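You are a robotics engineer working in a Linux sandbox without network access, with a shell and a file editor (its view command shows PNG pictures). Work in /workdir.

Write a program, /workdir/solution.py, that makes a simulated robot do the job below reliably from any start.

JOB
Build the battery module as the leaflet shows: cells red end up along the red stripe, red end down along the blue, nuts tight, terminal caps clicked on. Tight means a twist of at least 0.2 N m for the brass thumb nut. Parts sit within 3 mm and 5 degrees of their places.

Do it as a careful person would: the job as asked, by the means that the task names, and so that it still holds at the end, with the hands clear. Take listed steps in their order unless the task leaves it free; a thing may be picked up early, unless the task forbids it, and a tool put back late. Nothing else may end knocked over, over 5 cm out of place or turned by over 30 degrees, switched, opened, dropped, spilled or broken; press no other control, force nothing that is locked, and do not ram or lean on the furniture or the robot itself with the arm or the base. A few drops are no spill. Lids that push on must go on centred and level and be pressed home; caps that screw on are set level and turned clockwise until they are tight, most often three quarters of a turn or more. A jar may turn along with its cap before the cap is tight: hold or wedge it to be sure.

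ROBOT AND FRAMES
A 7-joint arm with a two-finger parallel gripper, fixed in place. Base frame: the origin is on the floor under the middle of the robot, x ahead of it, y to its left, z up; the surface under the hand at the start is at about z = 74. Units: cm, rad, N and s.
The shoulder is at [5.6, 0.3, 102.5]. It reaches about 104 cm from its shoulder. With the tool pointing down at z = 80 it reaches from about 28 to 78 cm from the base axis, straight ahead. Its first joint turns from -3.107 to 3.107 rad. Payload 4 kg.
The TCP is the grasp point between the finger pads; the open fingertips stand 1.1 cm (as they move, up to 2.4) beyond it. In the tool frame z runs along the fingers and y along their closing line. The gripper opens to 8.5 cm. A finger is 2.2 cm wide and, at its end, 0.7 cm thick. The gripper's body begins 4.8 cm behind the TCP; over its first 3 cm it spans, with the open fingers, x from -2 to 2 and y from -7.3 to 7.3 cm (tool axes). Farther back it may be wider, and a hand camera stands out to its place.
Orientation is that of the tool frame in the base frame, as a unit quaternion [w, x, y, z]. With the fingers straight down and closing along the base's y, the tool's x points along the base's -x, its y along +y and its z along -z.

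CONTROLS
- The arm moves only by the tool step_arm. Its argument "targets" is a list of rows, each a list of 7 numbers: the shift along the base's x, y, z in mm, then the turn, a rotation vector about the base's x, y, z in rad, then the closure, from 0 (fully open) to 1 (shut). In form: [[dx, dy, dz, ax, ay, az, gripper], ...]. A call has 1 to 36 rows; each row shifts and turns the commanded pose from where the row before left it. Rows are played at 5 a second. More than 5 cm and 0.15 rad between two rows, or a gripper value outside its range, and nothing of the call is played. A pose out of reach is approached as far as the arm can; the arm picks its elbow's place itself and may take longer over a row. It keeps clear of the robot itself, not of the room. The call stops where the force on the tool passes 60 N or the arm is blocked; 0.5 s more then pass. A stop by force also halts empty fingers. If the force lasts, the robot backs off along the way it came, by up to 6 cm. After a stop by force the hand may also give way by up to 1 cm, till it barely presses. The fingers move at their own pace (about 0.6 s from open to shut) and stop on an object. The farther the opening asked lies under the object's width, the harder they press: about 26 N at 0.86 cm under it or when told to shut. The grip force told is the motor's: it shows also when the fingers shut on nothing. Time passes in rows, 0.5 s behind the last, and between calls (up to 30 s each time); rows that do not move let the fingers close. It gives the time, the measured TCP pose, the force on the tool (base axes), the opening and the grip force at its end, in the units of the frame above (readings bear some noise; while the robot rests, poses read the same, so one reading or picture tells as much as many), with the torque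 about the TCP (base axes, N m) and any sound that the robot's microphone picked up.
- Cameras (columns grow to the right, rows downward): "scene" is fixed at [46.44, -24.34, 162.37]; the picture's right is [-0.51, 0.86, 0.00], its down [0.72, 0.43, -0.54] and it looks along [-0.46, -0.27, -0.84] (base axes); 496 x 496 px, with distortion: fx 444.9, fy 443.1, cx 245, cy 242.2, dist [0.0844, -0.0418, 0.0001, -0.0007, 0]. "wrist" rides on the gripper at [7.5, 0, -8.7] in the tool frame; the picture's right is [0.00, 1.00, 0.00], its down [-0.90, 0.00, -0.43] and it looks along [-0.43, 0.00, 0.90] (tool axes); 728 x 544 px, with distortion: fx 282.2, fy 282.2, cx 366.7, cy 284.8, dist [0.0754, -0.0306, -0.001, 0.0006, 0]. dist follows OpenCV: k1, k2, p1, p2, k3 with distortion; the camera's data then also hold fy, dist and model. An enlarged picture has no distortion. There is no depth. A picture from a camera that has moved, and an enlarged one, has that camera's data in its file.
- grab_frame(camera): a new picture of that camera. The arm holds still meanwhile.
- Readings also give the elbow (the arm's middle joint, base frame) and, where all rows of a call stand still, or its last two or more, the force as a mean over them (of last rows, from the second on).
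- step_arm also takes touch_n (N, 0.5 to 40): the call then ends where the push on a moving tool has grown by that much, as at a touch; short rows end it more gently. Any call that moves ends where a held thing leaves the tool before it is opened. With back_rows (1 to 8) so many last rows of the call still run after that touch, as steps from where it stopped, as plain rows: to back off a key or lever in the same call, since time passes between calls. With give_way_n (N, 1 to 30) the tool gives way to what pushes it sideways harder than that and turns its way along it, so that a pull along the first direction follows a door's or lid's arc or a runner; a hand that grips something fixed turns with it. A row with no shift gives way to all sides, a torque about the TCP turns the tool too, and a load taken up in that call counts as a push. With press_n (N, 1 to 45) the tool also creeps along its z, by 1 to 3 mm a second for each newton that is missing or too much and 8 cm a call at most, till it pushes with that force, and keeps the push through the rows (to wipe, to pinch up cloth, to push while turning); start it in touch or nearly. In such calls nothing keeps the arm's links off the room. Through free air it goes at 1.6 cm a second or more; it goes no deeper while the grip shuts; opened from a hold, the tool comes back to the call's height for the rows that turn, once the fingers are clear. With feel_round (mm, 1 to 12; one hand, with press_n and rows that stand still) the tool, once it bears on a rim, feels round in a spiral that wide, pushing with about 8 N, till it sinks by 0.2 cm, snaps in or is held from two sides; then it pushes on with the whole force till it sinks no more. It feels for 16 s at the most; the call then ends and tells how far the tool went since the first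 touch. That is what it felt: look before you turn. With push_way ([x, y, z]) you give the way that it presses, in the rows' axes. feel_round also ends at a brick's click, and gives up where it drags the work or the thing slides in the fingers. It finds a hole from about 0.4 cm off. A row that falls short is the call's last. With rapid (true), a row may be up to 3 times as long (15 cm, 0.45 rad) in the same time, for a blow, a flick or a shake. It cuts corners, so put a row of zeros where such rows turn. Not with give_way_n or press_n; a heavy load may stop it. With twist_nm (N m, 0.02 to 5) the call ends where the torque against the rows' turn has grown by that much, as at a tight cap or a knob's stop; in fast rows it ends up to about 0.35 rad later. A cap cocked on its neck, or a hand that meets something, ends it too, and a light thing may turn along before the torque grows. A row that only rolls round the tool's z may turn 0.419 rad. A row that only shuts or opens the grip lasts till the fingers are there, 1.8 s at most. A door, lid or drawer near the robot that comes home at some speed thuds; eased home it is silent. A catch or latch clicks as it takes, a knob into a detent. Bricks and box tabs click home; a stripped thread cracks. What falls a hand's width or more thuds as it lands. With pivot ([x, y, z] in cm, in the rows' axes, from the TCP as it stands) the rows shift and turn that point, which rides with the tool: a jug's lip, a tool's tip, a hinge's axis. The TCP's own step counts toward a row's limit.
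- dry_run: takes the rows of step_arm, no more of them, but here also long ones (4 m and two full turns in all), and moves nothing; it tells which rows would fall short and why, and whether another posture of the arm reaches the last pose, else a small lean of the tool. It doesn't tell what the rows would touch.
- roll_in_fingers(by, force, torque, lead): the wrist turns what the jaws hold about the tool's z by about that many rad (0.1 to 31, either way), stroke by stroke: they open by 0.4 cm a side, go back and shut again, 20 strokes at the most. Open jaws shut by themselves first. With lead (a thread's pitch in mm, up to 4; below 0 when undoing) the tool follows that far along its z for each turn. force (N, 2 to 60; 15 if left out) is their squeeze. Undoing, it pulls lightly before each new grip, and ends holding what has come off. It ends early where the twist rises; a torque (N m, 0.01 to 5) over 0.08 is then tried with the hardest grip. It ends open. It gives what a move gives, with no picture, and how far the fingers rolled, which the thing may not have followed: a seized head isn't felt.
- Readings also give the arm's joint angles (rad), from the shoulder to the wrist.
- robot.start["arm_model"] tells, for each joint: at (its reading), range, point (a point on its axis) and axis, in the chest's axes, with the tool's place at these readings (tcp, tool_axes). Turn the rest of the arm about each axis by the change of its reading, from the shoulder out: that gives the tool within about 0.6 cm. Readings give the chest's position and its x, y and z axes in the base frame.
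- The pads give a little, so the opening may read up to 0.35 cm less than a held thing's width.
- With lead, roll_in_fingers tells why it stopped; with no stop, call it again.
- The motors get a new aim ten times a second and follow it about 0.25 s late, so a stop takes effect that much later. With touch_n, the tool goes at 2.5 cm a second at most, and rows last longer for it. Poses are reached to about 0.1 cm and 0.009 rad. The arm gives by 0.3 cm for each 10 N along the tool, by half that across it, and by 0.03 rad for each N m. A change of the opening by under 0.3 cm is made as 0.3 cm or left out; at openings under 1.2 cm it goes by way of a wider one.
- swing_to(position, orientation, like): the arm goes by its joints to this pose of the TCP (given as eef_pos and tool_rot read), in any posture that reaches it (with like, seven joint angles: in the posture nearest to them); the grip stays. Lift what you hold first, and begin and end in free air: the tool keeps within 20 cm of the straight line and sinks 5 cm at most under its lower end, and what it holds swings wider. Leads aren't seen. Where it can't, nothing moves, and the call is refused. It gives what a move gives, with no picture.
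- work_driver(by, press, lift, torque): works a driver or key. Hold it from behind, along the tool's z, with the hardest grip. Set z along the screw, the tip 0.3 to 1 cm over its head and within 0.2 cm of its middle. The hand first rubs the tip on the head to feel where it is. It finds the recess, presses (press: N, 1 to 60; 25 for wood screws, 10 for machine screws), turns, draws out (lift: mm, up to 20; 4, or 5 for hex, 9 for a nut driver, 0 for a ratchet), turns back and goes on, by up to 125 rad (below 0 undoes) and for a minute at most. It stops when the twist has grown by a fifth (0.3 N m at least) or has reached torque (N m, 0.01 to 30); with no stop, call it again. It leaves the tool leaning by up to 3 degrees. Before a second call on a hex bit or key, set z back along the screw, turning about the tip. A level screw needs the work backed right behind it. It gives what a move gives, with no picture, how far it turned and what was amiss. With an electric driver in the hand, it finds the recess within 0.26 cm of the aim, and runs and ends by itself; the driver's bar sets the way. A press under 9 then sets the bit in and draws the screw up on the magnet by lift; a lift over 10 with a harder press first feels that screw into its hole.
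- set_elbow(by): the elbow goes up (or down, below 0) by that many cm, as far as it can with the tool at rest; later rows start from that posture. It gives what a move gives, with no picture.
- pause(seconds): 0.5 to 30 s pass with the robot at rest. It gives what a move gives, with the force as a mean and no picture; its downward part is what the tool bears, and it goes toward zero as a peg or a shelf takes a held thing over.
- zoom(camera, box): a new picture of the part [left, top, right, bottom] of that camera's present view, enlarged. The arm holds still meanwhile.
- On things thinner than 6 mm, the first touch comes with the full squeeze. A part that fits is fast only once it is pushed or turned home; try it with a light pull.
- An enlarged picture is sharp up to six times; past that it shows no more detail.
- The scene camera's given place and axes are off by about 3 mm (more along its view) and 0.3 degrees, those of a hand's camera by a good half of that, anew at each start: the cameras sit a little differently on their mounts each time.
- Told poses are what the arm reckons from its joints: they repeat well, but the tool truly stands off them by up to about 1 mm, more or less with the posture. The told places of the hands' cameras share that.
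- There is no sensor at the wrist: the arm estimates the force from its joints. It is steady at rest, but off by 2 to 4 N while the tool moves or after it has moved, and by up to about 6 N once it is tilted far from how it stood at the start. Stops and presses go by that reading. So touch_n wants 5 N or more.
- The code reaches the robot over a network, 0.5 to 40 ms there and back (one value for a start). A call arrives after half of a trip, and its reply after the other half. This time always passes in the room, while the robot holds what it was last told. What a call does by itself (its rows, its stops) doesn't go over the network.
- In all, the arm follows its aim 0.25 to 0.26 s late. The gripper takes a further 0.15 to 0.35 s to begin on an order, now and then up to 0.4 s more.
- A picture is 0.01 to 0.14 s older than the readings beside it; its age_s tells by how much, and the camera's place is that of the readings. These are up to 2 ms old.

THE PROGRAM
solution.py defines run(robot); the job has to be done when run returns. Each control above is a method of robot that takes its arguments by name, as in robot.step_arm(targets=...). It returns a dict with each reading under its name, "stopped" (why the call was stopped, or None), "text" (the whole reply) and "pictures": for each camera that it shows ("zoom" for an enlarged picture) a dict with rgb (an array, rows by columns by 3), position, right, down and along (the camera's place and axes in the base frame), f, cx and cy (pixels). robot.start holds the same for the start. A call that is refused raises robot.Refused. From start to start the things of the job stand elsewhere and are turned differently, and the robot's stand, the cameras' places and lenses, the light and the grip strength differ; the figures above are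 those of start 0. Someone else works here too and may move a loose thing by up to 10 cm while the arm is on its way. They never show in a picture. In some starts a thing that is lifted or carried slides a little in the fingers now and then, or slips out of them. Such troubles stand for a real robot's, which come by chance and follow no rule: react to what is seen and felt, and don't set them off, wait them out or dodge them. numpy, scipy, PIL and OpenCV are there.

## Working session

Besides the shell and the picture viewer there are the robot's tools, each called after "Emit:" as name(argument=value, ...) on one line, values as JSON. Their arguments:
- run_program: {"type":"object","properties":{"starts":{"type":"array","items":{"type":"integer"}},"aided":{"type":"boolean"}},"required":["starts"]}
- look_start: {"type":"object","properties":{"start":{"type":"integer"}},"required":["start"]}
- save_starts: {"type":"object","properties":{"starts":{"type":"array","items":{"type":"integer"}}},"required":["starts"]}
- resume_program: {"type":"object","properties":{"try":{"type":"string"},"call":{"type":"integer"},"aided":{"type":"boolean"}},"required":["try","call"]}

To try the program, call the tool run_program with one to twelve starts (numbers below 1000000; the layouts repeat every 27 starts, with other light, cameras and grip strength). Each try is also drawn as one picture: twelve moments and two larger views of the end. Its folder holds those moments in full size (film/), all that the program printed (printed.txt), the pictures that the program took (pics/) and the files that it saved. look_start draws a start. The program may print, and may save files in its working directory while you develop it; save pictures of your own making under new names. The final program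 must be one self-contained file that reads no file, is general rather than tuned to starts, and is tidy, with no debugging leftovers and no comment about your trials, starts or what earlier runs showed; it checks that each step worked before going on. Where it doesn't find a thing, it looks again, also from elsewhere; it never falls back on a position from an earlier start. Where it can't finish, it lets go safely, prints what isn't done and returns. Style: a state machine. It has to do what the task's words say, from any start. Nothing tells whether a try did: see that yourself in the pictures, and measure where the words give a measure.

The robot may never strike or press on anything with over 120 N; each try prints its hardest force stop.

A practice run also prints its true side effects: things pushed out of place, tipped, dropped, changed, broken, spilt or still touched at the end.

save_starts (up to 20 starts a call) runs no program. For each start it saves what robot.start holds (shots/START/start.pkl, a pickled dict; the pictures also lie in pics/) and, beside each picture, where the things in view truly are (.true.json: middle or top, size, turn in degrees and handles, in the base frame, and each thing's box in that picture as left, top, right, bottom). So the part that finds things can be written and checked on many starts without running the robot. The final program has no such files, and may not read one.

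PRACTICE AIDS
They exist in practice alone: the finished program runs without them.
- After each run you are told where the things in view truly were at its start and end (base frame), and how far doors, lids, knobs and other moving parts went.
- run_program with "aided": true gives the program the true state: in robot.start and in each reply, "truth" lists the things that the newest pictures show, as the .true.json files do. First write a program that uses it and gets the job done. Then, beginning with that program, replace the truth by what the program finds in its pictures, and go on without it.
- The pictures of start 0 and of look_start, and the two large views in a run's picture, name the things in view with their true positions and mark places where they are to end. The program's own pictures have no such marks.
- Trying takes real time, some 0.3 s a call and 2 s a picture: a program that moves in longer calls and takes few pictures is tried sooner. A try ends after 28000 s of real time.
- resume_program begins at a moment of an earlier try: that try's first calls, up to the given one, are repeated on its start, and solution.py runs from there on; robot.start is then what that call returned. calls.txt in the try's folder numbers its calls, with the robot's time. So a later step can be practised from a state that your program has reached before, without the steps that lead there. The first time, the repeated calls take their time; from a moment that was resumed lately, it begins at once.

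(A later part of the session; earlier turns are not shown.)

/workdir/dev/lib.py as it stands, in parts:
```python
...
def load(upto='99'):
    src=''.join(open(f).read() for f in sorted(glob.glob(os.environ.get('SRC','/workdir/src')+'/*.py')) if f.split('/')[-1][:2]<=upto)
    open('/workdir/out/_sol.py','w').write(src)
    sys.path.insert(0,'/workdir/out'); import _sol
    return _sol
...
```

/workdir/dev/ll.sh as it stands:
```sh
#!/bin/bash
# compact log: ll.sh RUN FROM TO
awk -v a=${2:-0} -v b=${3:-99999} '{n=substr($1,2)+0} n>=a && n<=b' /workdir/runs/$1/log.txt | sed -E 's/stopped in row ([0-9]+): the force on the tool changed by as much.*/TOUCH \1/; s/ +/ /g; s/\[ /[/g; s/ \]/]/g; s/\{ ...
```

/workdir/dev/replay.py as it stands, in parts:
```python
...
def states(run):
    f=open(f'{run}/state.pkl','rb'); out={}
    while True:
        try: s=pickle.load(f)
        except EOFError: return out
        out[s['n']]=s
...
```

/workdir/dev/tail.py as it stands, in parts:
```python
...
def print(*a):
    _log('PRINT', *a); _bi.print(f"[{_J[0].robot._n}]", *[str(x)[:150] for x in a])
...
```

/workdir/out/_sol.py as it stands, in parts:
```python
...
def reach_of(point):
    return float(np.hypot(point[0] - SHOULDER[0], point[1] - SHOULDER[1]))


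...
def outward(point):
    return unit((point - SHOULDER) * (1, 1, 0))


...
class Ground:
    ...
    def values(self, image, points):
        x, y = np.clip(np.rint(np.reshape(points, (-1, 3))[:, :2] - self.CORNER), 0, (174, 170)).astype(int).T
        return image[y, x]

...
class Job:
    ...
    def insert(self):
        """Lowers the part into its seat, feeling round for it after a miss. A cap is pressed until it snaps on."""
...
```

View /workdir/out/t22.png

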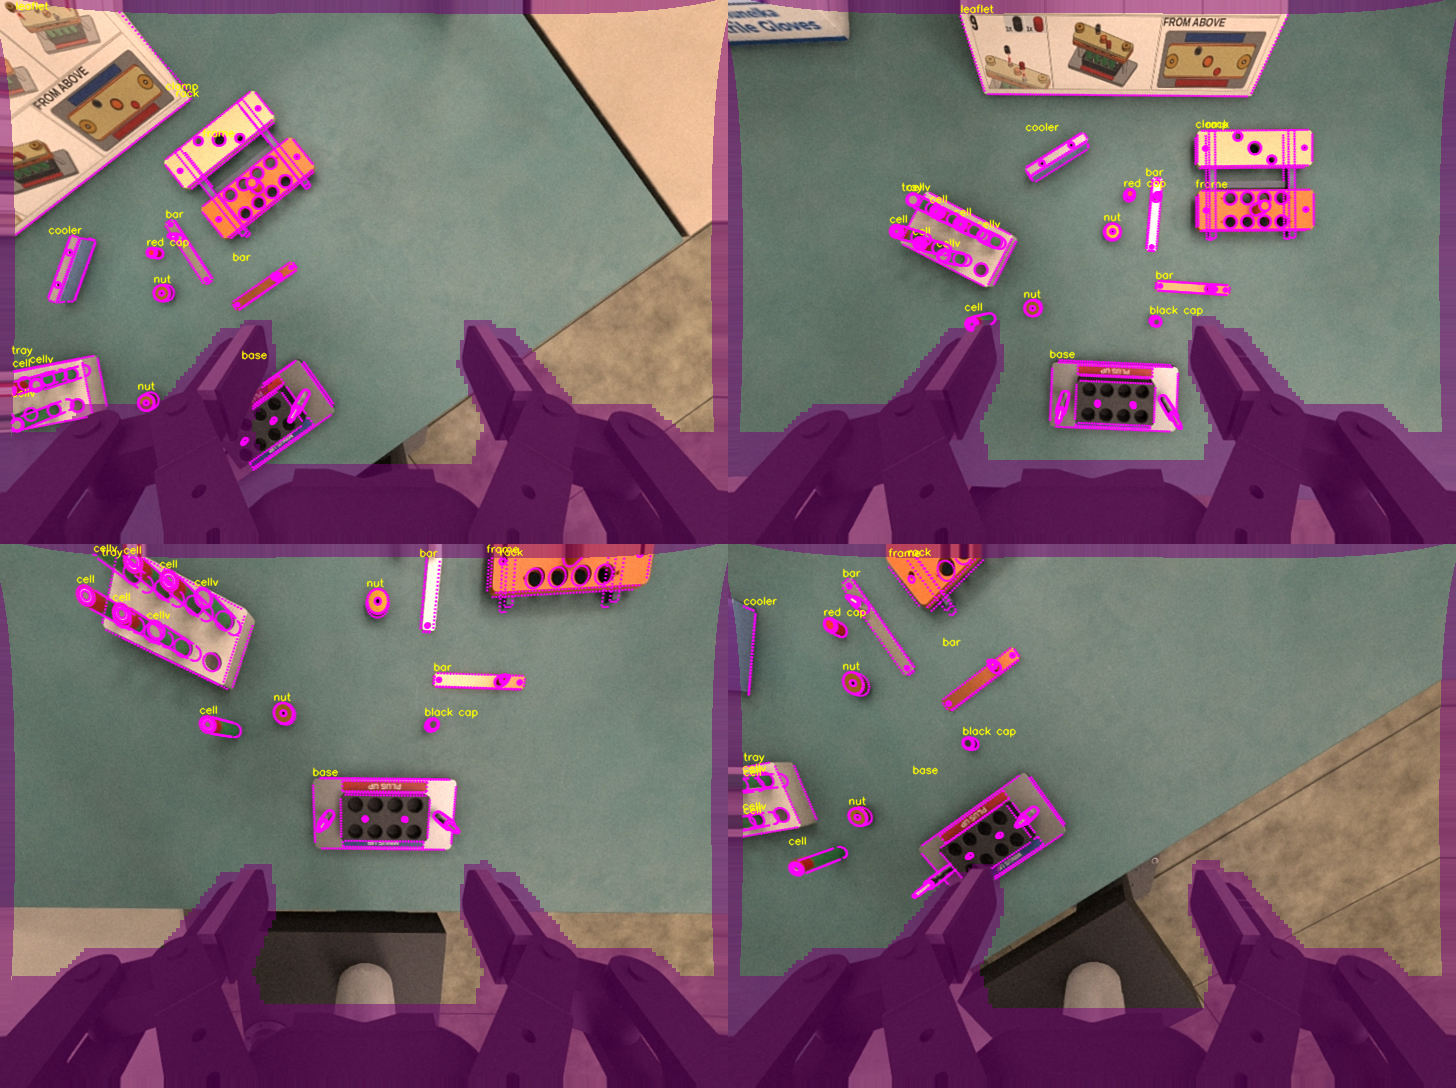

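```bash
cd /workdir && sed -n 1,200p src/50_arm.py
```

```text
# ---------------------------------------------------------------- the arm

UPPER_ARM, FOREARM, HAND_LENGTH = 42.07, 31.44, 30.95
STRETCH = 72.0              # farthest distance of the wrist from the shoulder that is used
SAFE_HEIGHT = 11.5          # above all the parts


class Setback(Exception):
    """A step has not gone as planned."""


def pointing_down(yaw, tilt=0.0, roll=0.0):
    """Tool axes with the camera's side toward yaw; tilt lifts that side, roll lifts one finger."""
    return (at(yaw=yaw) @ about_x(np.pi) @ about_y(tilt) @ about_x(roll))[:3, :3]


def polar(reach, bearing, z):
    return np.array([SHOULDER[0] + reach * np.cos(bearing), SHOULDER[1] + reach * np.sin(bearing), z])


def wrist_of(T):
    return T[:3, 3] - HAND_LENGTH * T[:3, 2]


def strain(T, stretch=STRETCH):
    """How awkward a tool pose is for the arm with its elbow up; infinite where it can't be taken."""
    span = wrist_of(T) - SHOULDER
    length = np.linalg.norm(span)
    if not 24 < length <= stretch or np.hypot(span[0], span[1]) < 20:
        return np.inf
    left = unit(np.cross(UP, span))
    droop = np.arccos((length ** 2 + FOREARM ** 2 - UPPER_ARM ** 2) / (2 * length * FOREARM))
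    forearm = turn(left * droop) @ span / length
    hinge = unit(np.cross(forearm, T[:3, 2]))
    bend = angle_between(forearm, T[:3, 2])
    twist = angle_between(-hinge, T[:3, 1])
    margins = np.array([bend - 0.2, 1.99 - bend, hinge @ left + 0.3, 2.75 - twist])
    if margins.min() < 0:
        return np.inf
    return 0.05 * twist ** 2 + 0.15 * max(0.0, length - 70) ** 2 + 20 * (np.maximum(0.2 - margins, 0) ** 2).sum()


def within_reach(T):
    """The pose, drawn toward the robot as far as needed."""
    span = wrist_of(T) - SHOULDER
    flat = np.hypot(span[0], span[1])
    excess = max(0.0, flat - np.sqrt(max((STRETCH - 0.02) ** 2 - span[2] ** 2, 400)))
    return shifted(T, -excess * span * (1, 1, 0) / flat)


def arm_coordinates(T):
    """Reach, bearing, height, lean (2) and yaw; the last three are relative to the bearing."""
    bearing = bearing_of(T[:3, 3])
    axes = turn(-bearing * UP) @ T[:3, :3]
    lean = shortest_turn(-UP, axes[:, 2])
    return np.array([reach_of(T[:3, 3]), bearing, T[2, 3], lean[0], lean[1], yaw_of(turn(-lean) @ axes)])


def arm_pose(coordinates):
    reach, bearing, z, lean_x, lean_y, yaw = coordinates
    return pose(polar(reach, bearing, z), turn(bearing * UP) @ turn([lean_x, lean_y, 0]) @ pointing_down(yaw))


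def sweep(start, end, pace=4.0):
    """Poses from start (left out) to end on an arc round the robot, easing in and out."""
    a, b = arm_coordinates(start), arm_coordinates(end)
    change = b - a
    length = np.linalg.norm(change[:3] * (1, max(a[0], b[0]), 1))
    angle = abs(change[1] + change[5]) + np.hypot(change[3], change[4]) + abs(change[1]) * np.hypot(a[3], a[4])
    count = int(np.ceil(1.3 * max(length / pace, angle / 0.135, 0.1)))
    share = np.arange(1, count + 1) / count
    share -= 0.3 * np.sin(2 * np.pi * share) / (2 * np.pi)
    return [within_reach(arm_pose(a + s * change)) for s in share[:-1]] + [end]


def line(start, end, pace=3.0):
    """Poses from start (left out) to end on a straight line."""
    count = int(np.ceil(max(distance(start[:3, 3], end[:3, 3]) / pace, lean_between(start, end) / 0.13, 0.1)))
    return [blend(start, end, share) for share in np.arange(1, count + 1) / count]


class Arm:
    """The readings scatter a little, so moves are reckoned from the aim: the pose that the arm was sent to."""

    def __init__(self, robot):
        self.robot = robot
        self.reading = robot.start
        self.aim = self.pose
        self.closure = float(np.clip(1 - self.opening / FULL_OPENING, 0, 1))
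        self.wound = False          # whether the wrist and the elbow may have left their usual posture

    @property
    def pose(self):
        w, x, y, z = self.reading['tool_rot']
        return pose(self.reading['eef_pos'], Rotation.from_quat([x, y, z, w]).as_matrix())

    @property
    def opening(self):
        return float(self.reading['grip_width'])

    @property
    def text(self):
        return self.reading['text'].lower()

    @property
    def snapped(self):
        return re.search(r'heard:.*(snap|click)', self.text) is not None

    def solids(self):
        return hand_in_sight(self.opening).moved(self.pose)

    def note(self, reading):
        """Takes in the reply to a move whose end the robot chose."""
        self.reading = reading
        self.aim = self.pose

    def ask_opening(self, opening):
        """Sets the opening for the moves that follow."""
        self.closure = float(np.clip(1 - opening / FULL_OPENING, 0, 1))

    def play(self, poses, **options):
        """Moves through the poses. Returns why the arm stopped early, or None."""
        stations = [self.aim]
        for goal in poses:
            stations += line(stations[-1], goal, 4.8)
        for first in range(0, len(stations) - 1, 36):
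            batch = stations[first:first + 37]
            rows = [[*map(float, 10 * (b[:3, 3] - a[:3, 3])), *map(float, turn_vector(b[:3, :3] @ a[:3, :3].T)), self.closure]
                    for a, b in zip(batch, batch[1:])]
            self.reading, self.aim = self.robot.step_arm(targets=rows, **options), batch[-1]
            if self.reading['stopped'] or options.keys() - {'touch_n'}:
                self.aim = self.pose
            if self.reading['stopped']:
                return self.reading['stopped']
        return None

    def follow(self, poses, tolerance=0.2):
        """Moves through free air, and takes out what the arm then stands off the last pose."""
        goal = poses[-1]
        for _ in range(4):
            stop = self.play(poses)
            if stop:
                raise Setback(stop)
            self.aim = blend(self.aim, self.pose, 0.5 if distance(goal[:3, 3], self.pose[:3, 3]) < 0.25 else 1.0)
            miss, lean = distance(self.aim[:3, 3], goal[:3, 3]), lean_between(self.aim, goal)
            if miss < tolerance and lean < 0.003 + 0.03 * tolerance:
                return
            poses = [goal]
        if miss > 1.5 or lean > 0.15:
            self.wound = True
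            raise Setback('the arm does not get there')

    def go(self, goal, tolerance=0.2, pace=3.0):
        """Moves through free air in a straight line."""
        self.follow(line(self.aim, goal, pace), tolerance)

    def feel(self, goal, force, pace=0.5, **options):
        """Moves in a line until the goal or a touch. Tells whether it touched."""
        stop = self.play(line(self.aim, goal, pace), touch_n=force, **options)
        if stop and 'force' not in stop:
            raise Setback(stop)
        return bool(stop)

    def feel_round(self, force):
        """Feels in a spiral for the hole under the held part, and presses it in."""
        self.play([self.aim], press_n=force, feel_round=3, push_way=[0, 0, -1])

    def grip(self, opening):
        self.ask_opening(opening)
        self.play([self.aim] * 2)

    def roll(self, angle, force, **options):
        """Turns a nut down its thread, stroke by stroke. Returns how far the fingers rolled."""
        self.note(self.robot.roll_in_fingers(by=float(angle), force=force, lead=1.0, **options))
        self.ask_opening(self.opening)
        self.wound = True
        return float(re.search(r'fingers rolled: (\S+)', self.text).group(1))

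    def twist_reached(self, asked):
        """The twist at which the last roll has stopped; 0 if it has not."""
        short_of_it = re.search(r'at about ([\d.]+) n m', self.text)
        return asked if 'torque asked' in self.text else float(short_of_it.group(1)) if short_of_it else 0.0

    def unwind(self):
        """Turns the wrist toward the middle of its range and lifts the elbow. The TCP stays where it is."""
        twist = self.reading['joint angles'][6]
        self.play([self.aim @ at(yaw=share * (twist - np.clip(twist, -1.2, 1.2))) for share in (0.5, 1.0)])
        self.note(self.robot.set_elbow(by=30))
        self.wound = False

    def swing(self, bearing):
        """Goes by the joints to a pose high over the table, in the usual posture with the elbow up."""
        self.wound = False
        x, y, z, w = map(float, Rotation.from_matrix(pointing_down(bearing, 0.45)).as_quat())
        self.note(self.robot.swing_to(position=polar(44, bearing, TABLE + 34).tolist(), orientation=[w, x, y, z],
                                      like=[float(bearing), 0.1, 0, 1.4, 0, 1.9, 0]))
```

```bash
cd /workdir && sed -n 1,384p src/60_plan.py
```

```text
# ---------------------------------------------------------------- grips

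@dataclass(frozen=True)
class Hold:
    """How an upright part is taken."""
    centre: tuple           # the point of the part that comes between the pads
    lowest: float           # how far down the fingertips may go, from the part's underside
    width: float
    is_round: bool
    lift: float = 3.5       # how far it has to rise straight up


HOLDS = {
    'base': Hold((0, 0, 2.6), 1.5, 6.2, False, 0.5),
    'cooler': Hold((0, 0, 1.6), 0.6, 1.6, False),
    'cell': Hold((0, 0, 5.8), 4.95, 1.8, True, 7.2),
    'frame': Hold((0, 0, 2.2), 1.25, 1.7, True),
    'bar': Hold((2.6, 0, 1.1), 0.5, 1.2, True),
    'clamp': Hold((0, 0, 0.45), 0.1, 5.4, False),
    'nut': Hold((0, 0, 0.9), 0.25, 2.6, True),
    'red cap': Hold((0, 0, 0.9), 0.25, 1.5, True),
    'black cap': Hold((0, 0, 0.9), 0.25, 1.5, True),
}


@dataclass(frozen=True)
class Handle:
    """Two opposite sides of a part that the pads can take, however it lies."""
    low: tuple              # corners of the area of contact, drawn midway between the two sides
    high: tuple
    width: float
    across: tuple = ()      # the closing direction; without one, any at right angles to the part's z
    floor: float = -99.0    # height on the part that the fingertips have to stay above
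    fall: float = 0.0       # how far they may stand beyond the side on which the part is to be set down

    def points(self, pitch):
        counts = np.maximum(np.ceil(np.subtract(self.high, self.low) / pitch), 1)
        return self.low + lattice(*((np.arange(n) + 0.5) / n for n in counts)) * np.subtract(self.high, self.low)

    def closings(self, down):
        """The closing directions that are about level when gravity points this way."""
        angles = np.arctan2(down[1], down[0]) + YAWS
        round_about = np.c_[np.cos(angles), np.sin(angles), 0 * angles]
        ways = np.outer((1, -1), self.across) if self.across else round_about
        return ways[np.abs(ways @ down) < 0.65]


HANDLES = {
    'cooler': (Handle((-4.8, 0, 0.1), (4.8, 0, 2.5), 1.6, (0, 1, 0)),
               Handle((-4.8, -0.6, 1.3), (4.8, 0.6, 1.3), 2.6, (0, 0, 1))),
    'cell': (Handle((0, 0, 0), (0, 0, CELL_LENGTH), 1.8),
             Handle((-0.3, -0.3, 3.25), (0.3, 0.3, 3.25), CELL_LENGTH, (0, 0, 1))),
    'frame': (Handle((0, 0, 1.1), (0, 0, 3.1), 1.7, floor=1.0), Handle((-8, 0, 0), (8, 0, 0.9), 6.0, (0, 1, 0))),
    'bar': (Handle((2.6, 0, 0.4), (2.6, 0, 1.5), 1.2, floor=0.35),
            Handle((-5, 0, 0), (5, 0, 0.3), 1.55, (0, 1, 0), fall=0.4)),
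    'clamp': (Handle((-8, 0, 0), (8, 0, 0.8), 5.4, (0, 1, 0)),),
    'nut': (Handle((0, 0, 0.5), (0, 0, 1.3), 2.6, fall=0.3),
            Handle((-0.6, -0.6, 0.7), (0.6, 0.6, 0.7), 1.4, (0, 0, 1))),
    **dict.fromkeys(('red cap', 'black cap'), (Handle((0, 0, 0), (0, 0, 1.35), 1.5, fall=0.4),
                                               Handle((-0.4, -0.4, 0.75), (0.4, 0.4, 0.75), 1.5, (0, 0, 1), fall=0.2))),
}
YAWS = np.arange(24) * np.pi / 12
TILTS = np.radians([0, 18, -18, 35, -35, 45, -45, 55, -55])
ROUND_SIDE = None
WRIST_SKIN = (palm_solids() + wrist_solids()).skin(1.6)
WRIST_CORNERS = np.vstack((palm_solids() + wrist_solids()).hulls())


@dataclass
class Grip:
    tool: np.ndarray        # where the tool goes to take the part
    in_hand: np.ndarray     # the part's pose in the tool's frame once it is held
    centre: np.ndarray      # the point between the pads, in the part's frame
    side: np.ndarray        # the part's direction that is to point down when it is let go
    width: float
    lift: float
    cost: float
    spare: float = 0.0      # how much wider than that the part is before the fingers turn it straight
    opening: float = 0.0
    way: np.ndarray = field(default_factory=UP.copy)    # the hand comes from this direction and leaves in it


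@functools.lru_cache(maxsize=None)
def hand_skin(opening):
    return finger_solids(opening).skin(0.45), np.vstack([knuckle_solids(opening).skin(1.1), WRIST_SKIN])


def upright_grips(thing, tilts=(0, 0.1, -0.1, 0.2, -0.2, 0.33, -0.33, 0.47, 0.6)):
    """Grips from above on a standing part, leaning more or less."""
    hold = HOLDS[thing.name]
    flip = RED_END_DOWN if thing.name == 'cell' and thing.pose[2, 2] < 0 else UPRIGHT
    centre, room_below = np.array(hold.centre, float), max(0.0, thing.pose[2, 3] - TABLE)

    def tool(yaw, tilt, roll):
        axes = pointing_down(yaw, tilt, roll)
        lower_finger = max(0.0, (hold.width / 2 + 0.3) * abs(np.sin(roll)) - room_below)
        tip_height = hold.lowest + 1.1 * abs(np.sin(tilt)) + lower_finger
        beyond = (centre[2] - tip_height) / -axes[2, 2]
        return flip @ pose(centre + axes[:, 2] * (beyond - tip_depth(hold.width)), axes)

    rolls = [0] if hold.is_round else [roll for roll in np.arange(-3, 4) / 10 if abs(roll) * hold.width < 0.7]
    return [Grip(thing.pose @ tool(yaw, tilt, roll), inverse(tool(yaw, tilt, 0)), carry(flip, centre), -flip[:3, 2],
                 hold.width, hold.lift, 4 * abs(tilt) + 0.3 * (tilt < 0) + 12 * abs(roll))
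            for tilt in tilts for roll in rolls for yaw in (YAWS if hold.is_round else (0, np.pi))]


def attitudes(name, upright=True):
    """Groups of the sides with which a part can be set down: first the right one, then one new grip from it, then two.

    A flat part that lies upside down is leant on its end, to fall the right way.
    """
    if name == 'cooler':
        return [-UP], [(1, 0, 0), (-1, 0, 0)], [(0, 1, 0), (0, -1, 0), UP]
    if KINDS[name].span:
        return [-UP], [(0.966, 0, -0.259), (-0.966, 0, -0.259)], [UP]
    return ([-UP], [ROUND_SIDE], [UP])[::1 if upright else -1]


def facing(sides, direction):
    """Of these sides of a part, the one that lies nearest to a direction."""
    return max((unit(direction * (1, 1, 0) if side is ROUND_SIDE else side) for side in sides), key=direction.dot)


def fingertip_places(handle, axes, floors):
    """Places for the fingertips on a handle, drawn back behind each floor (a normal and a distance along it)."""
    tips = handle.points(1.4)
    offsets = lattice((-0.6, 0, 0.6), 0, (0.4, 1.0)) if len(tips) < 3 else [UP]
    tips = (tips[:, None] + offsets @ axes.T).reshape(-1, 3)
    for normal, limit in floors * 6:
        corner = np.abs(normal @ axes[:, :2]) @ (1.1, handle.width / 2 + 0.5)
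        back = normal - (normal @ axes[:, 1]) * axes[:, 1]
        tips -= np.outer(np.maximum(tips @ normal + corner + 0.16 - limit, 0), back / max(back @ back, 0.1))
    return tips


def pinches(thing, sides):
    """Grips on a part in any attitude with which it can be set down on one of these sides."""
    shape, down, grips = thing.kind.shape, -thing.pose[2, :3], []
    for handle in HANDLES[thing.name]:
        contact = handle.points(0.1)
        for y, tilt in itertools.product(handle.closings(down), TILTS):
            z = turn(y * tilt) @ unit(down - (down @ y) * y)
            axes, side = np.column_stack([np.cross(y, z), y, z]), facing(sides, z)
            if side @ z < 0.55 or abs(side @ y) > 0.3:
                continue
            underside = (shape.skin @ side).max()
            floors = [(side, underside + handle.fall), (-UP, -handle.floor), (down, (shape.skin @ down).max())]
            leaning = 1.5 * (angle_between(z, down) ** 2 + angle_between(z, side) ** 2) + 5 * abs(y @ down)
            for tip in fingertip_places(handle, axes, floors):
                tool = pose(tip - z * tip_depth(handle.width), axes)
                beside, _, ahead = ((contact - tip) @ axes).T
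                inside = np.minimum(1.1 - np.abs(beside), np.minimum(-ahead, 2.5 + ahead))
                touched = contact[inside > 0]
                if len(touched) < 4 or (carry(tool, WRIST_CORNERS) @ side).max() > underside - 0.4:
                    continue
                fall = max(0.0, tip @ side + 1.1 * abs(side @ axes[:, 0]) - underside)
                looseness = 0.5 / min(np.ptp(touched, axis=0).max(), 2.0) + 0.3 / inside.max()
                lever = distance(touched.mean(0), thing.kind.middle)
                grips.append(Grip(thing.pose @ tool, inverse(tool), touched.mean(0), side, handle.width,
                                  max(HOLDS[thing.name].lift, 5.0), leaning + looseness + 2 * fall + 0.12 * lever))
    return grips


def last_resorts(thing):
    """Grips that set a part down as it lies. Those on a round part may be skew: the fingers then turn it straight."""
    grips = pinches(thing, [-levelled(thing.kind, thing.pose)[2, :3]])
    for grip, angle in itertools.product(grips, [0.0] if thing.kind.span else (0.0, 0.35, -0.35, 0.7, -0.7)):
        pivot = pose(carry(thing.pose, grip.centre))
        tool = pivot @ at(yaw=angle) @ inverse(pivot) @ grip.tool
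        beside, across, _ = carry(inverse(tool), thing.skin).T
        spare = np.ptp(across[np.abs(beside) < 1.3]) - grip.width if angle else 0.0
        yield replace(grip, tool=tool, spare=max(spare, 0.0), cost=grip.cost + 3 * abs(angle))


# ---------------------------------------------------------------- plans

RAKE_OPENING = 6.0
RAKE_GAP = 0.5              # between the fingers and the plate as they come down behind it


@dataclass
class Plan:
    thing: Thing
    grip: Grip
    goal: np.ndarray        # where the part is to go: in the base's frame if it is mounted
    mounts: bool
    cost: float


def supposing(thing, T, test):
    """The outcome of a test with the thing imagined set down at another pose."""
    present = thing.pose, thing.askew
    thing.pose, thing.askew = T, False
    try:
        return test()
    finally:
        thing.pose, thing.askew = present


def hand_room(tool, opening, solids, own=Solids()):
    """Least gap between the hand and the table or the solids. Only the fingers may come close to its own load."""
    fingers, upper = (carry(tool, points) for points in hand_skin(round(opening, 1)))
    if fingers[:, 2].min() < TABLE + 0.05 or own.gap(fingers, 0.5).min() < -0.05:
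        return -1.0
    return min(solids.gap(fingers, 2.0).min(), (solids + own).gap(upper, 2.4).min() - 0.4,
               upper[:, 2].min() - TABLE - 0.2)


def crowding(room):
    return np.inf if room < 0.08 else 0.5 / (room + 0.15)


def way_out(thing, grip, others):
    """Cost and direction of the better way to an askew part and back: from above, or along the fingers."""
    options = []
    for way, penalty in ((UP, 0.0), (-grip.tool[:3, 2], 0.3)):
        shifts = np.outer((0.8, 1.6, 3.0, 5.0), way)
        room = min(hand_room(shifted(grip.tool, shift), grip.opening, others, thing.solids) for shift in shifts)
        clash = max(0.0, -others.gap(thing.skin + shifts[:, None]).min())
        options.append((crowding(room) + 6 * clash + penalty, way))
    return min(options, key=lambda option: option[0])


class Planner:
    def __init__(self, world, arm):
        self.world, self.arm = world, arm
        self.shunned = []           # tool poses at which the present step has gone wrong
        self.visited = []           # places from which the camera has looked closely in this step
        self.track = Solids()       # the room that is kept free for sliding the base

    def overhang(self, tool):
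        return self.world.ground.overhang(carry(tool, WRIST_CORNERS))

    def effort(self, tool, rise):
        """Cost of coming down to a tool pose from so far above."""
        failures = sum(distance(T[:2, 3], tool[:2, 3]) < 1.5 and lean_between(T, tool) < 0.15 for T in self.shunned)
        return max(strain(tool), strain(shifted(tool, UP * rise))) + 0.7 * failures + self.overhang(tool)

    # ---- taking and mounting

    def usable(self, thing, grips):
        """The grips that the arm can take without touching anything else, with their costs; the likeliest first."""
        others = self.world.solids(but=[thing])
        for grip in grips:
            grip.cost += self.effort(grip.tool, grip.lift)
        for grip in sorted((grip for grip in grips if np.isfinite(grip.cost)), key=lambda grip: grip.cost):
            options = []
            for play, penalty in ((1.4, 0.0), (0.7, 0.5)):
                opening = grip.width + grip.spare + play
                tool = shifted(grip.tool, grip.tool[:3, 2] * min(0.0, tip_depth(grip.width) - tip_depth(opening)))
                options.append((crowding(hand_room(tool, opening, others, thing.solids)) + penalty, opening))
                if options[0][0] < 0.8:
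                    break
            cost, grip.opening = min(options)
            if thing.askew and np.isfinite(cost):
                detour, grip.way = way_out(thing, grip, others)
                cost += detour
            if np.isfinite(cost):
                hidden = others.crossed(carry(thing.pose, thing.kind.shape.edges[::6, :3]), carry(grip.tool, CAMERA))
                yield grip, grip.cost + cost + 2.0 * hidden.mean() ** 2

    def ease(self, thing, grips):
        """Cost of the likeliest of these grips; infinite if none can be taken."""
        return next((cost for _, cost in self.usable(thing, grips)), np.inf)

    def mount(self, thing, step, base):
        """The best grip and seat for mounting a part that stands the right way up, or None."""
        others = self.world.solids(but=[thing])
        costs, best = {}, None
        for grip, cost in self.usable(thing, upright_grips(thing)):
            if best and grip.cost + 0.4 > best.cost:
                break
            cost += 0.1 * lean_between(grip.tool, self.arm.pose)
            for seat in step.seats(thing):
                tool = base.pose @ seat @ inverse(grip.in_hand)
                key = np.round(tool, 2).tobytes()
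                if key not in costs:
                    costs[key] = (self.effort(tool, SAFE_HEIGHT - 0.7 - step.place[2])
                                  + step.preference(inverse(base.pose) @ tool))
                    if np.isfinite(costs[key]):
                        costs[key] += crowding(hand_room(tool, grip.width + 0.5, others))
                total = cost + costs[key]
                if np.isfinite(total) and (best is None or total < best.cost):
                    best = Plan(thing, grip, seat, True, total)
        return best

    # ---- setting down

    def free_spots(self, thing, others):
        """Places on the bare table, well within reach, with room round them; the best first."""
        ground = self.world.ground
        spots, room = ground.bare_spots(thing.solids)
        if not len(spots):
            return
        room = np.minimum(room, others.gap(spots + 0.2 * UP, 14.0))
        merit = (np.minimum(room, thing.kind.radius + 10) + 0.3 * np.minimum(ground.margin(spots), 18)
                 - 0.1 * np.linalg.norm(spots - thing.middle, axis=1))
        reach = np.linalg.norm(spots[:, :2] - SHOULDER[:2], axis=1)
        merit[(room < min(thing.kind.radius, 4.0) + 2.5) | (reach < 36) | (reach > 64)] = -np.inf
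        while np.isfinite(merit.max()):
            spot = spots[np.argmax(merit)]
            merit[np.linalg.norm(spots - spot, axis=1) < 5] = -np.inf
            yield spot

    def placings(self, thing, grip):
        """Poses in which a part that is held with this grip can be let go on the table, with their costs."""
        others, skin = self.world.solids(but=[thing]) + self.track, thing.kind.shape.skin
        level = turn(shortest_turn(grip.in_hand[:3, :3] @ grip.side, UP)) @ grip.in_hand[:3, :3]
        tips = carry(inverse(grip.in_hand), hand_skin(round(grip.width, 1))[0])
        height = max((skin @ grip.side).max(), (tips @ grip.side).max() + 0.1)
        for spot in itertools.islice(self.free_spots(thing, others), 14):
            options = []
            for yaw in bearing_of(spot) + YAWS:
                axes = pointing_down(yaw) @ level
                part = pose(spot + UP * height - axes @ skin.mean(0) * (1, 1, 0), axes)
                tool = part @ inverse(grip.in_hand)
                if self.overhang(tool) < 1:
                    options.append((self.effort(tool, 8) + 0.15 * lean_between(tool, grip.tool), tool, part))
            clear = ((part, effort) for effort, tool, part in sorted(options, key=lambda option: option[0])
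                     if effort < 3 and others.gap(carry(part, skin)).min() > 1.5
                     and hand_room(tool, grip.width + 1.0, others) > 0.3)
            yield from itertools.islice(clear, 0, 12, 3)

    def relocate(self, thing, grips, follow_up=lambda: 0.0):
        """A plan that takes a part with one of these grips and sets it down elsewhere, or None.

        follow_up gives the cost of going on with the part from the place that it is imagined at.
        """
        options = [(grip, cost + 0.1 * lean_between(grip.tool, self.arm.pose))
                   for grip, cost in itertools.islice(self.usable(thing, grips), 12)]
        for grip, cost in sorted(options, key=lambda option: option[1])[:3]:
            plans = (Plan(thing, grip, goal, False, cost + effort + 5 + supposing(thing, goal, follow_up))
                     for goal, effort in itertools.islice(self.placings(thing, grip), 16))
            plans = list(itertools.islice((plan for plan in plans if np.isfinite(plan.cost)), 5))
            if plans:
                return min(plans, key=lambda plan: plan.cost)
        return None

    def righting(self, thing, upright, follow_up=lambda: 0.0):
        """A plan that sets a part down the right way up, else as few grips away from that as it can, or None."""
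        for sides in attitudes(thing.name, upright):
            plan = self.relocate(thing, pinches(thing, sides), follow_up)
            if plan:
                return plan

            def follow_up(better=sides):
                return self.ease(thing, pinches(thing, better))
        return self.relocate(thing, list(last_resorts(thing))) if thing.askew else None

    def setting_aside(self, held, grip, upright):
        """A plan that sets the held part down in the best attitude that its grip allows, or None."""
        along = grip.in_hand[2, :3]
        for side in [facing(sides, along) for sides in attitudes(held.name, upright)] + [along]:
            if side @ along > 0.5:
                for goal, effort in self.placings(held, replace(grip, side=side)):
                    return Plan(held, replace(grip, side=side), goal, False, effort)
        return None

    # ---- bringing things within reach

    def raking(self, plate):
        """Tool poses that hook the fingertips behind a far plate and draw it within reach, or None."""
        away = unit(plate.pose[:3, 1] * (1, 1, 0)) * np.sign(plate.pose[:3, 1] @ outward(plate.middle))
        rack = self.world.one('rack')
        others, obstacles = self.world.solids(but=[plate]), self.world.solids(but=[plate, rack])
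        draws = []
        for draw in np.arange(1.0, 12.0):
            nearer = shifted(plate.pose, -away * draw)
            falls_off = rack and plate.pose[2, 3] > TABLE + 0.6 and (rack.middle - nearer[:3, 3]) @ away > 6
            if falls_off or obstacles.gap(carry(nearer, border(17.6, 5.4, 0.6, 0.6)[0])).min() < 0.5:
                break
            ease = supposing(plate, nearer, lambda: self.ease(plate, upright_grips(plate)))
            draws.append((max(ease, 1.2), draw if np.isfinite(ease) else -draw))
        for tilt in np.arange(0.3, 1.15, 0.05) if draws else ():
            axes = pointing_down(np.arctan2(away[1], away[0]), tilt)
            corner = plate.pose[:3, 3] + away * (2.7 + 0.65 * np.tan(tilt) + RAKE_GAP) + UP * 0.15
            hook = pose(corner - axes @ (-1.1, 0, tip_depth(RAKE_OPENING)), axes)
            if max(strain(hook), strain(shifted(hook, UP * 4))) < 0.6 and hand_room(hook, RAKE_OPENING, others) > 0.1:
                return hook, shifted(hook, -away * (abs(min(draws)[1]) + RAKE_GAP))
        return None

    def dragging(self, thing):
```

```bash
cd /workdir && cat > /tmp/t23.py <<'EOF'
import sys; sys.path.insert(0,'/workdir/dev')
from lib import *; import replay as R, json
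S=load()
out={}
for run in sorted(glob.glob('runs/0[12]*_start*')):
    if not os.path.exists(run+'/state.pkl'): continue
    st=R.states(run); b=[t[1] for s in st.values() for t in s['things'] if t[0]=='base']
    if b: out.setdefault(int(run.split('start')[1])%27,[]).append((run[5:8],round(S.reach_of(b[0][:3,3])),round(S.reach_of(b[-1][:3,3])),round(float(abs(b[0][:3,0]@S.outward(b[0][:3,3]))),1)))
for k in sorted(out): print(k,out[k][-2:])
EOF
python /tmp/t23.py; W=220 dev/ll.sh 027_start22 0 45 2>/dev/null | head -60
```

```text
0 [('019', 68, 66, 0.1), ('023', 68, 66, 0.1)]
1 [('019', 57, 56, 0.1), ('023', 57, 57, 0.1)]
2 [('019', 71, 64, 0.9), ('023', 71, 64, 0.9)]
3 [('019', 63, 63, 0.0), ('023', 63, 63, 0.0)]
4 [('019', 65, 64, 0.3), ('023', 64, 64, 0.3)]
5 [('022', 61, 61, 0.9), ('023', 62, 61, 0.9)]
6 [('019', 67, 65, 0.2), ('023', 67, 65, 0.2)]
7 [('019', 61, 61, 0.8), ('023', 61, 61, 0.8)]
8 [('019', 49, 49, 0.0), ('023', 49, 49, 0.0)]
9 [('012', 63, 63, 0.5), ('019', 63, 63, 0.5)]
10 [('019', 71, 65, 0.7), ('023', 71, 65, 0.7)]
11 [('013', 65, 65, 0.1), ('023', 66, 65, 0.1)]
12 [('017', 63, 62, 0.3), ('023', 62, 62, 0.3)]
13 [('017', 73, 45, 0.4), ('019', 73, 64, 0.4)]
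14 [('027', 58, 58, 0.1)]
15 [('027', 63, 62, 1.0)]
16 [('027', 66, 65, 0.2)]
17 [('027', 61, 61, 0.1)]
18 [('027', 59, 59, 0.3)]
19 [('027', 60, 60, 1.0)]
20 [('027', 61, 61, 0.1)]
21 [('027', 67, 62, 1.0)]
22 [('027', 30, 40, 0.1)]
23 [('027', 69, 62, 1.0)]
24 [('027', 69, 62, 1.0)]
25 [('027', 60, 60, 0.9)]
[1 0s] STATE survey cooling plate
[2 0s] 2r [0. 0. 0.] p [45.68, 11.01, 106.58] F [0.2, -0.2, 0.2] w 8.51 j37 -1.0 2.5 
[3 1s] swing_to p [41.53, -25.87, 108.03] F [1.6, 0.7, 0.4] w 8.51 j37 -0.1 0.0 
[4 9s] 1r [0.044 -0.024 -0.03] p [41.59, -25.87, 107.94] F [0.2, 0.6, 1.9] w 8.51 j37 -0.1 0.0 
[5 10s] update 5 3.6s gone [] new ['leaflet[91.2 -4.3]', 'base[36.2 -2.3]', 'cooler[74.4 6.1]', 'nut[61.9 -1.1]'] missing {'frame': 1, 'clamp': 1, 'tray': 1, 'cell': 8, 'bar': 2, 'nut': 1, 'red cap': 1, 'black cap': 1, '
[6 10s] 10r [8.397 27.237 0.03] p [50.02, 1.37, 107.95] F [2.2, -2.2, 1.5] w 8.51 j37 -0.4 0.0 
[7 16s] update 7 4.5s gone ['nut[61.9 -1.1]'] new ['cell[64. 26.8]', 'cell[56.4 22.4]', 'cell[47.2 18.2]', 'cell[59.3 17.]', 'cell[58. 25.7]', 'cell[60.9 20.2]', 'cell[62.4 23.5]', 'cell[53.2 -14.4]'] missing {'frame': 1
[8 16s] 5r [-12. -1.337 -3.975] p [38.01, -0.0, 104.01] F [2.2, -0.5, 2.0] w 8.51 j37 -0.3 0.1 
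[9 22s] update 9 2.4s gone ['cell[53.2 -14.4]'] new ['cell[59.8 28.8]'] missing {'frame': 1, 'clamp': 1, 'tray': 1, 'bar': 2, 'nut': 2, 'red cap': 1, 'black cap': 1, 'rack': 1}
[10 22s] 7r [-5.58 -18.06 -0.005] p [32.45, -18.09, 104.02] F [1.7, 0.5, 0.8] w 8.51 j37 -0.0 0.0 
[11 26s] update 11 3.5s gone ['cell[59.6 16.8]', 'cell[64. 26.8]', 'cell[59.8 28.8]', 'cell[62.4 23.5]'] new ['cell[61. 18.9]', 'cell[60.2 17.6]', 'cell[58. 24.5]', 'cell[47.8 18.5]', 'nut[61.8 -1.3]', 'nut[49.5 10.6]'] 
[11 26s] STATE choose cooling plate
[11 26s] STATE move_base cooling plate
[12 26s] 13r [3.667 15.61 -19.21] p [36.15, -2.41, 84.78] F [-0.4, -1.2, 1.9] w 8.51 j37 -0.1 -1.6 
[13 33s] update 13 2.0s gone [] new [] missing {'frame': 1, 'clamp': 1, 'tray': 1, 'bar': 2, 'red cap': 1, 'black cap': 1, 'rack': 1}
[13 33s] STATE choose cooling plate
[13 33s] STATE move_base cooling plate
[14 33s] 4r [-0.161 -0.051 -5.981] p [35.95, -2.46, 78.73] F [0.5, 0.4, 1.2] w 7.59 j37 -0.1 -1.6 
[15 37s] 3r [0.008 -0.012 -1.46] T9 p [35.94, -2.43, 77.32] F [1.4, -0.8, 1.1] w 7.59 j37 -0.1 -1.6 
[16 38s] 2r [0. 0. 0.] p [35.84, -2.51, 77.32] F [-1.9, -0.8, 0.7] w 6.2 j37 -0.1 -1.6 
[17 40s] 13r [9.966 -0.826 0.] p [45.57, -3.2, 77.15] F [-8.5, 1.6, 1.8] w 6.2 j37 -0.1 -1.6 
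[18 43s] 2r [0. 0. 0.] p [45.56, -3.2, 77.12] F [0.6, 0.2, 0.3] w 7.59 j37 -0.1 -1.6 
[19 45s] 4r [0. 0. 9.612] p [45.99, -3.29, 86.96] F [1.0, -0.9, 0.0] w 7.59 j37 -0.1 -1.5 
[20 46s] 2r [0. 0. 0.] p [46.0, -3.3, 86.96] F [1.3, -0.8, 0.2] w 8.48 j37 -0.1 -1.5 
[21 48s] update 21 2.7s gone [] new [] missing {'frame': 1, 'clamp': 1, 'tray': 1, 'bar': 2, 'red cap': 1, 'black cap': 1, 'rack': 1}
[21 48s] STATE choose cooling plate
[21 48s] STATE move_base cooling plate
[22 48s] 5r [-0.31 0.1 -8.131] p [45.73, -3.18, 78.79] F [0.8, -0.3, -0.3] w 7.59 j37 -0.1 -1.6 
[23 52s] 3r [-0.039 -0.01 -1.49] T9 p [45.68, -3.17, 77.3] F [0.6, -0.1, 2.3] w 7.59 j37 -0.1 -1.6 
[24 53s] 2r [0. 0. 0.] p [45.55, -3.17, 77.32] F [-4.0, -0.4, 2.3] w 6.2 j37 -0.1 -1.6 
[25 54s] 1r [0. 0. 0.] p [45.54, -3.17, 77.3] F [-3.5, -0.6, 1.3] w 6.2 j37 -0.1 -1.6 
[26 55s] 2r [0. 0. 0.] p [45.64, -3.14, 77.29] F [0.6, -1.5, 0.0] w 7.59 j37 -0.1 -1.6 
[27 57s] 4r [0. 0. 9.612] p [45.59, -3.17, 86.97] F [1.4, 0.3, -0.3] w 7.59 j37 -0.1 -1.5 
[28 58s] 2r [0. 0. 0.] p [45.59, -3.17, 86.95] F [0.7, 0.7, -0.1] w 8.48 j37 -0.1 -1.5 
[29 59s] update 29 2.4s gone [] new [] missing {'frame': 1, 'clamp': 1, 'tray': 1, 'bar': 2, 'red cap': 1, 'black cap': 1, 'rack': 1}
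[29 59s] STATE choose cooling plate
[29 59s] STATE move_base cooling plate
[30 59s] 5r [0.023 -0.002 -8.136] p [45.66, -3.17, 78.71] F [0.2, -0.3, 1.9] w 7.59 j37 -0.1 -1.6 
[31 64s] 3r [-0.008 -0.009 -1.45] T9 p [45.68, -3.15, 77.37] F [0.4, -0.7, 1.7] w 7.59 j37 -0.1 -1.6 
[32 65s] 2r [0. 0. 0.] p [45.52, -3.15, 77.33] F [-1.2, -0.5, 3.9] w 6.2 j37 -0.1 -1.6 
[33 66s] 1r [0. 0. 0.] p [45.52, -3.15, 77.31] F [-2.5, 0.0, 4.7] w 6.2 j37 -0.1 -1.6 
[34 67s] 2r [0. 0. 0.] p [45.52, -3.16, 77.32] F [0.2, 1.1, 1.6] w 7.59 j37 -0.1 -1.6 
[35 69s] 4r [0. 0. 9.612] p [45.62, -3.14, 86.94] F [0.3, 1.0, -1.0] w 7.59 j37 -0.1 -1.5 
[36 70s] 2r [0. 0. 0.] p [45.66, -3.17, 86.94] F [0.2, 0.2, -1.5] w 8.48 j37 -0.1 -1.5 
[37 71s] update 37 2.1s gone [] new [] missing {'frame': 1, 'clamp': 1, 'tray': 1, 'bar': 2, 'red cap': 1, 'black cap': 1, 'rack': 1}
[37 71s] STATE choose cooling plate
[37 71s] STATE move_base cooling plate
[38 71s] 5r [0.007 -0.023 -8.121] p [45.62, -3.19, 78.78] F [1.1, 0.2, 1.6] w 7.59 j37 -0.0 -1.5 
[39 75s] 3r [0.009 0.002 -1.485] T9 p [45.72, -3.23, 77.37] F [1.4, -1.3, 3.3] w 7.59 j37 -0.1 -1.6 
[40 76s] 2r [0. 0. 0.] p [45.49, -3.22, 77.36] F [-2.4, 0.2, 0.3] w 6.2 j37 -0.1 -1.6 
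[41 78s] 1r [0. 0. 0.] p [45.49, -3.22, 77.32] F [-2.3, -0.7, 3.7] w 6.2 j37 -0.1 -1.6 
[42 78s] 2r [0. 0. 0.] p [45.69, -3.16, 77.36] F [-0.8, 0.1, 1.6] w 7.59 j37 -0.1 -1.6 
[43 80s] 4r [0. 0. 9.612] p [45.63, -3.2, 86.92] F [1.0, 1.1, 0.7] w 7.59 j37 -0.1 -1.5 
[44 81s] 2r [0. 0. 0.] p [45.65, -3.21, 86.92] F [0.9, 1.0, 0.1] w 8.48 j37 -0.1 -1.5 
[45 82s] update 45 2.3s gone [] new [] missing {'frame': 1, 'clamp': 1, 'tray': 1, 'bar': 2, 'red cap': 1, 'black cap': 1, 'rack': 1}
[45 82s] STATE choose cooling plate
[45 82s] STATE move_base cooling plate
```

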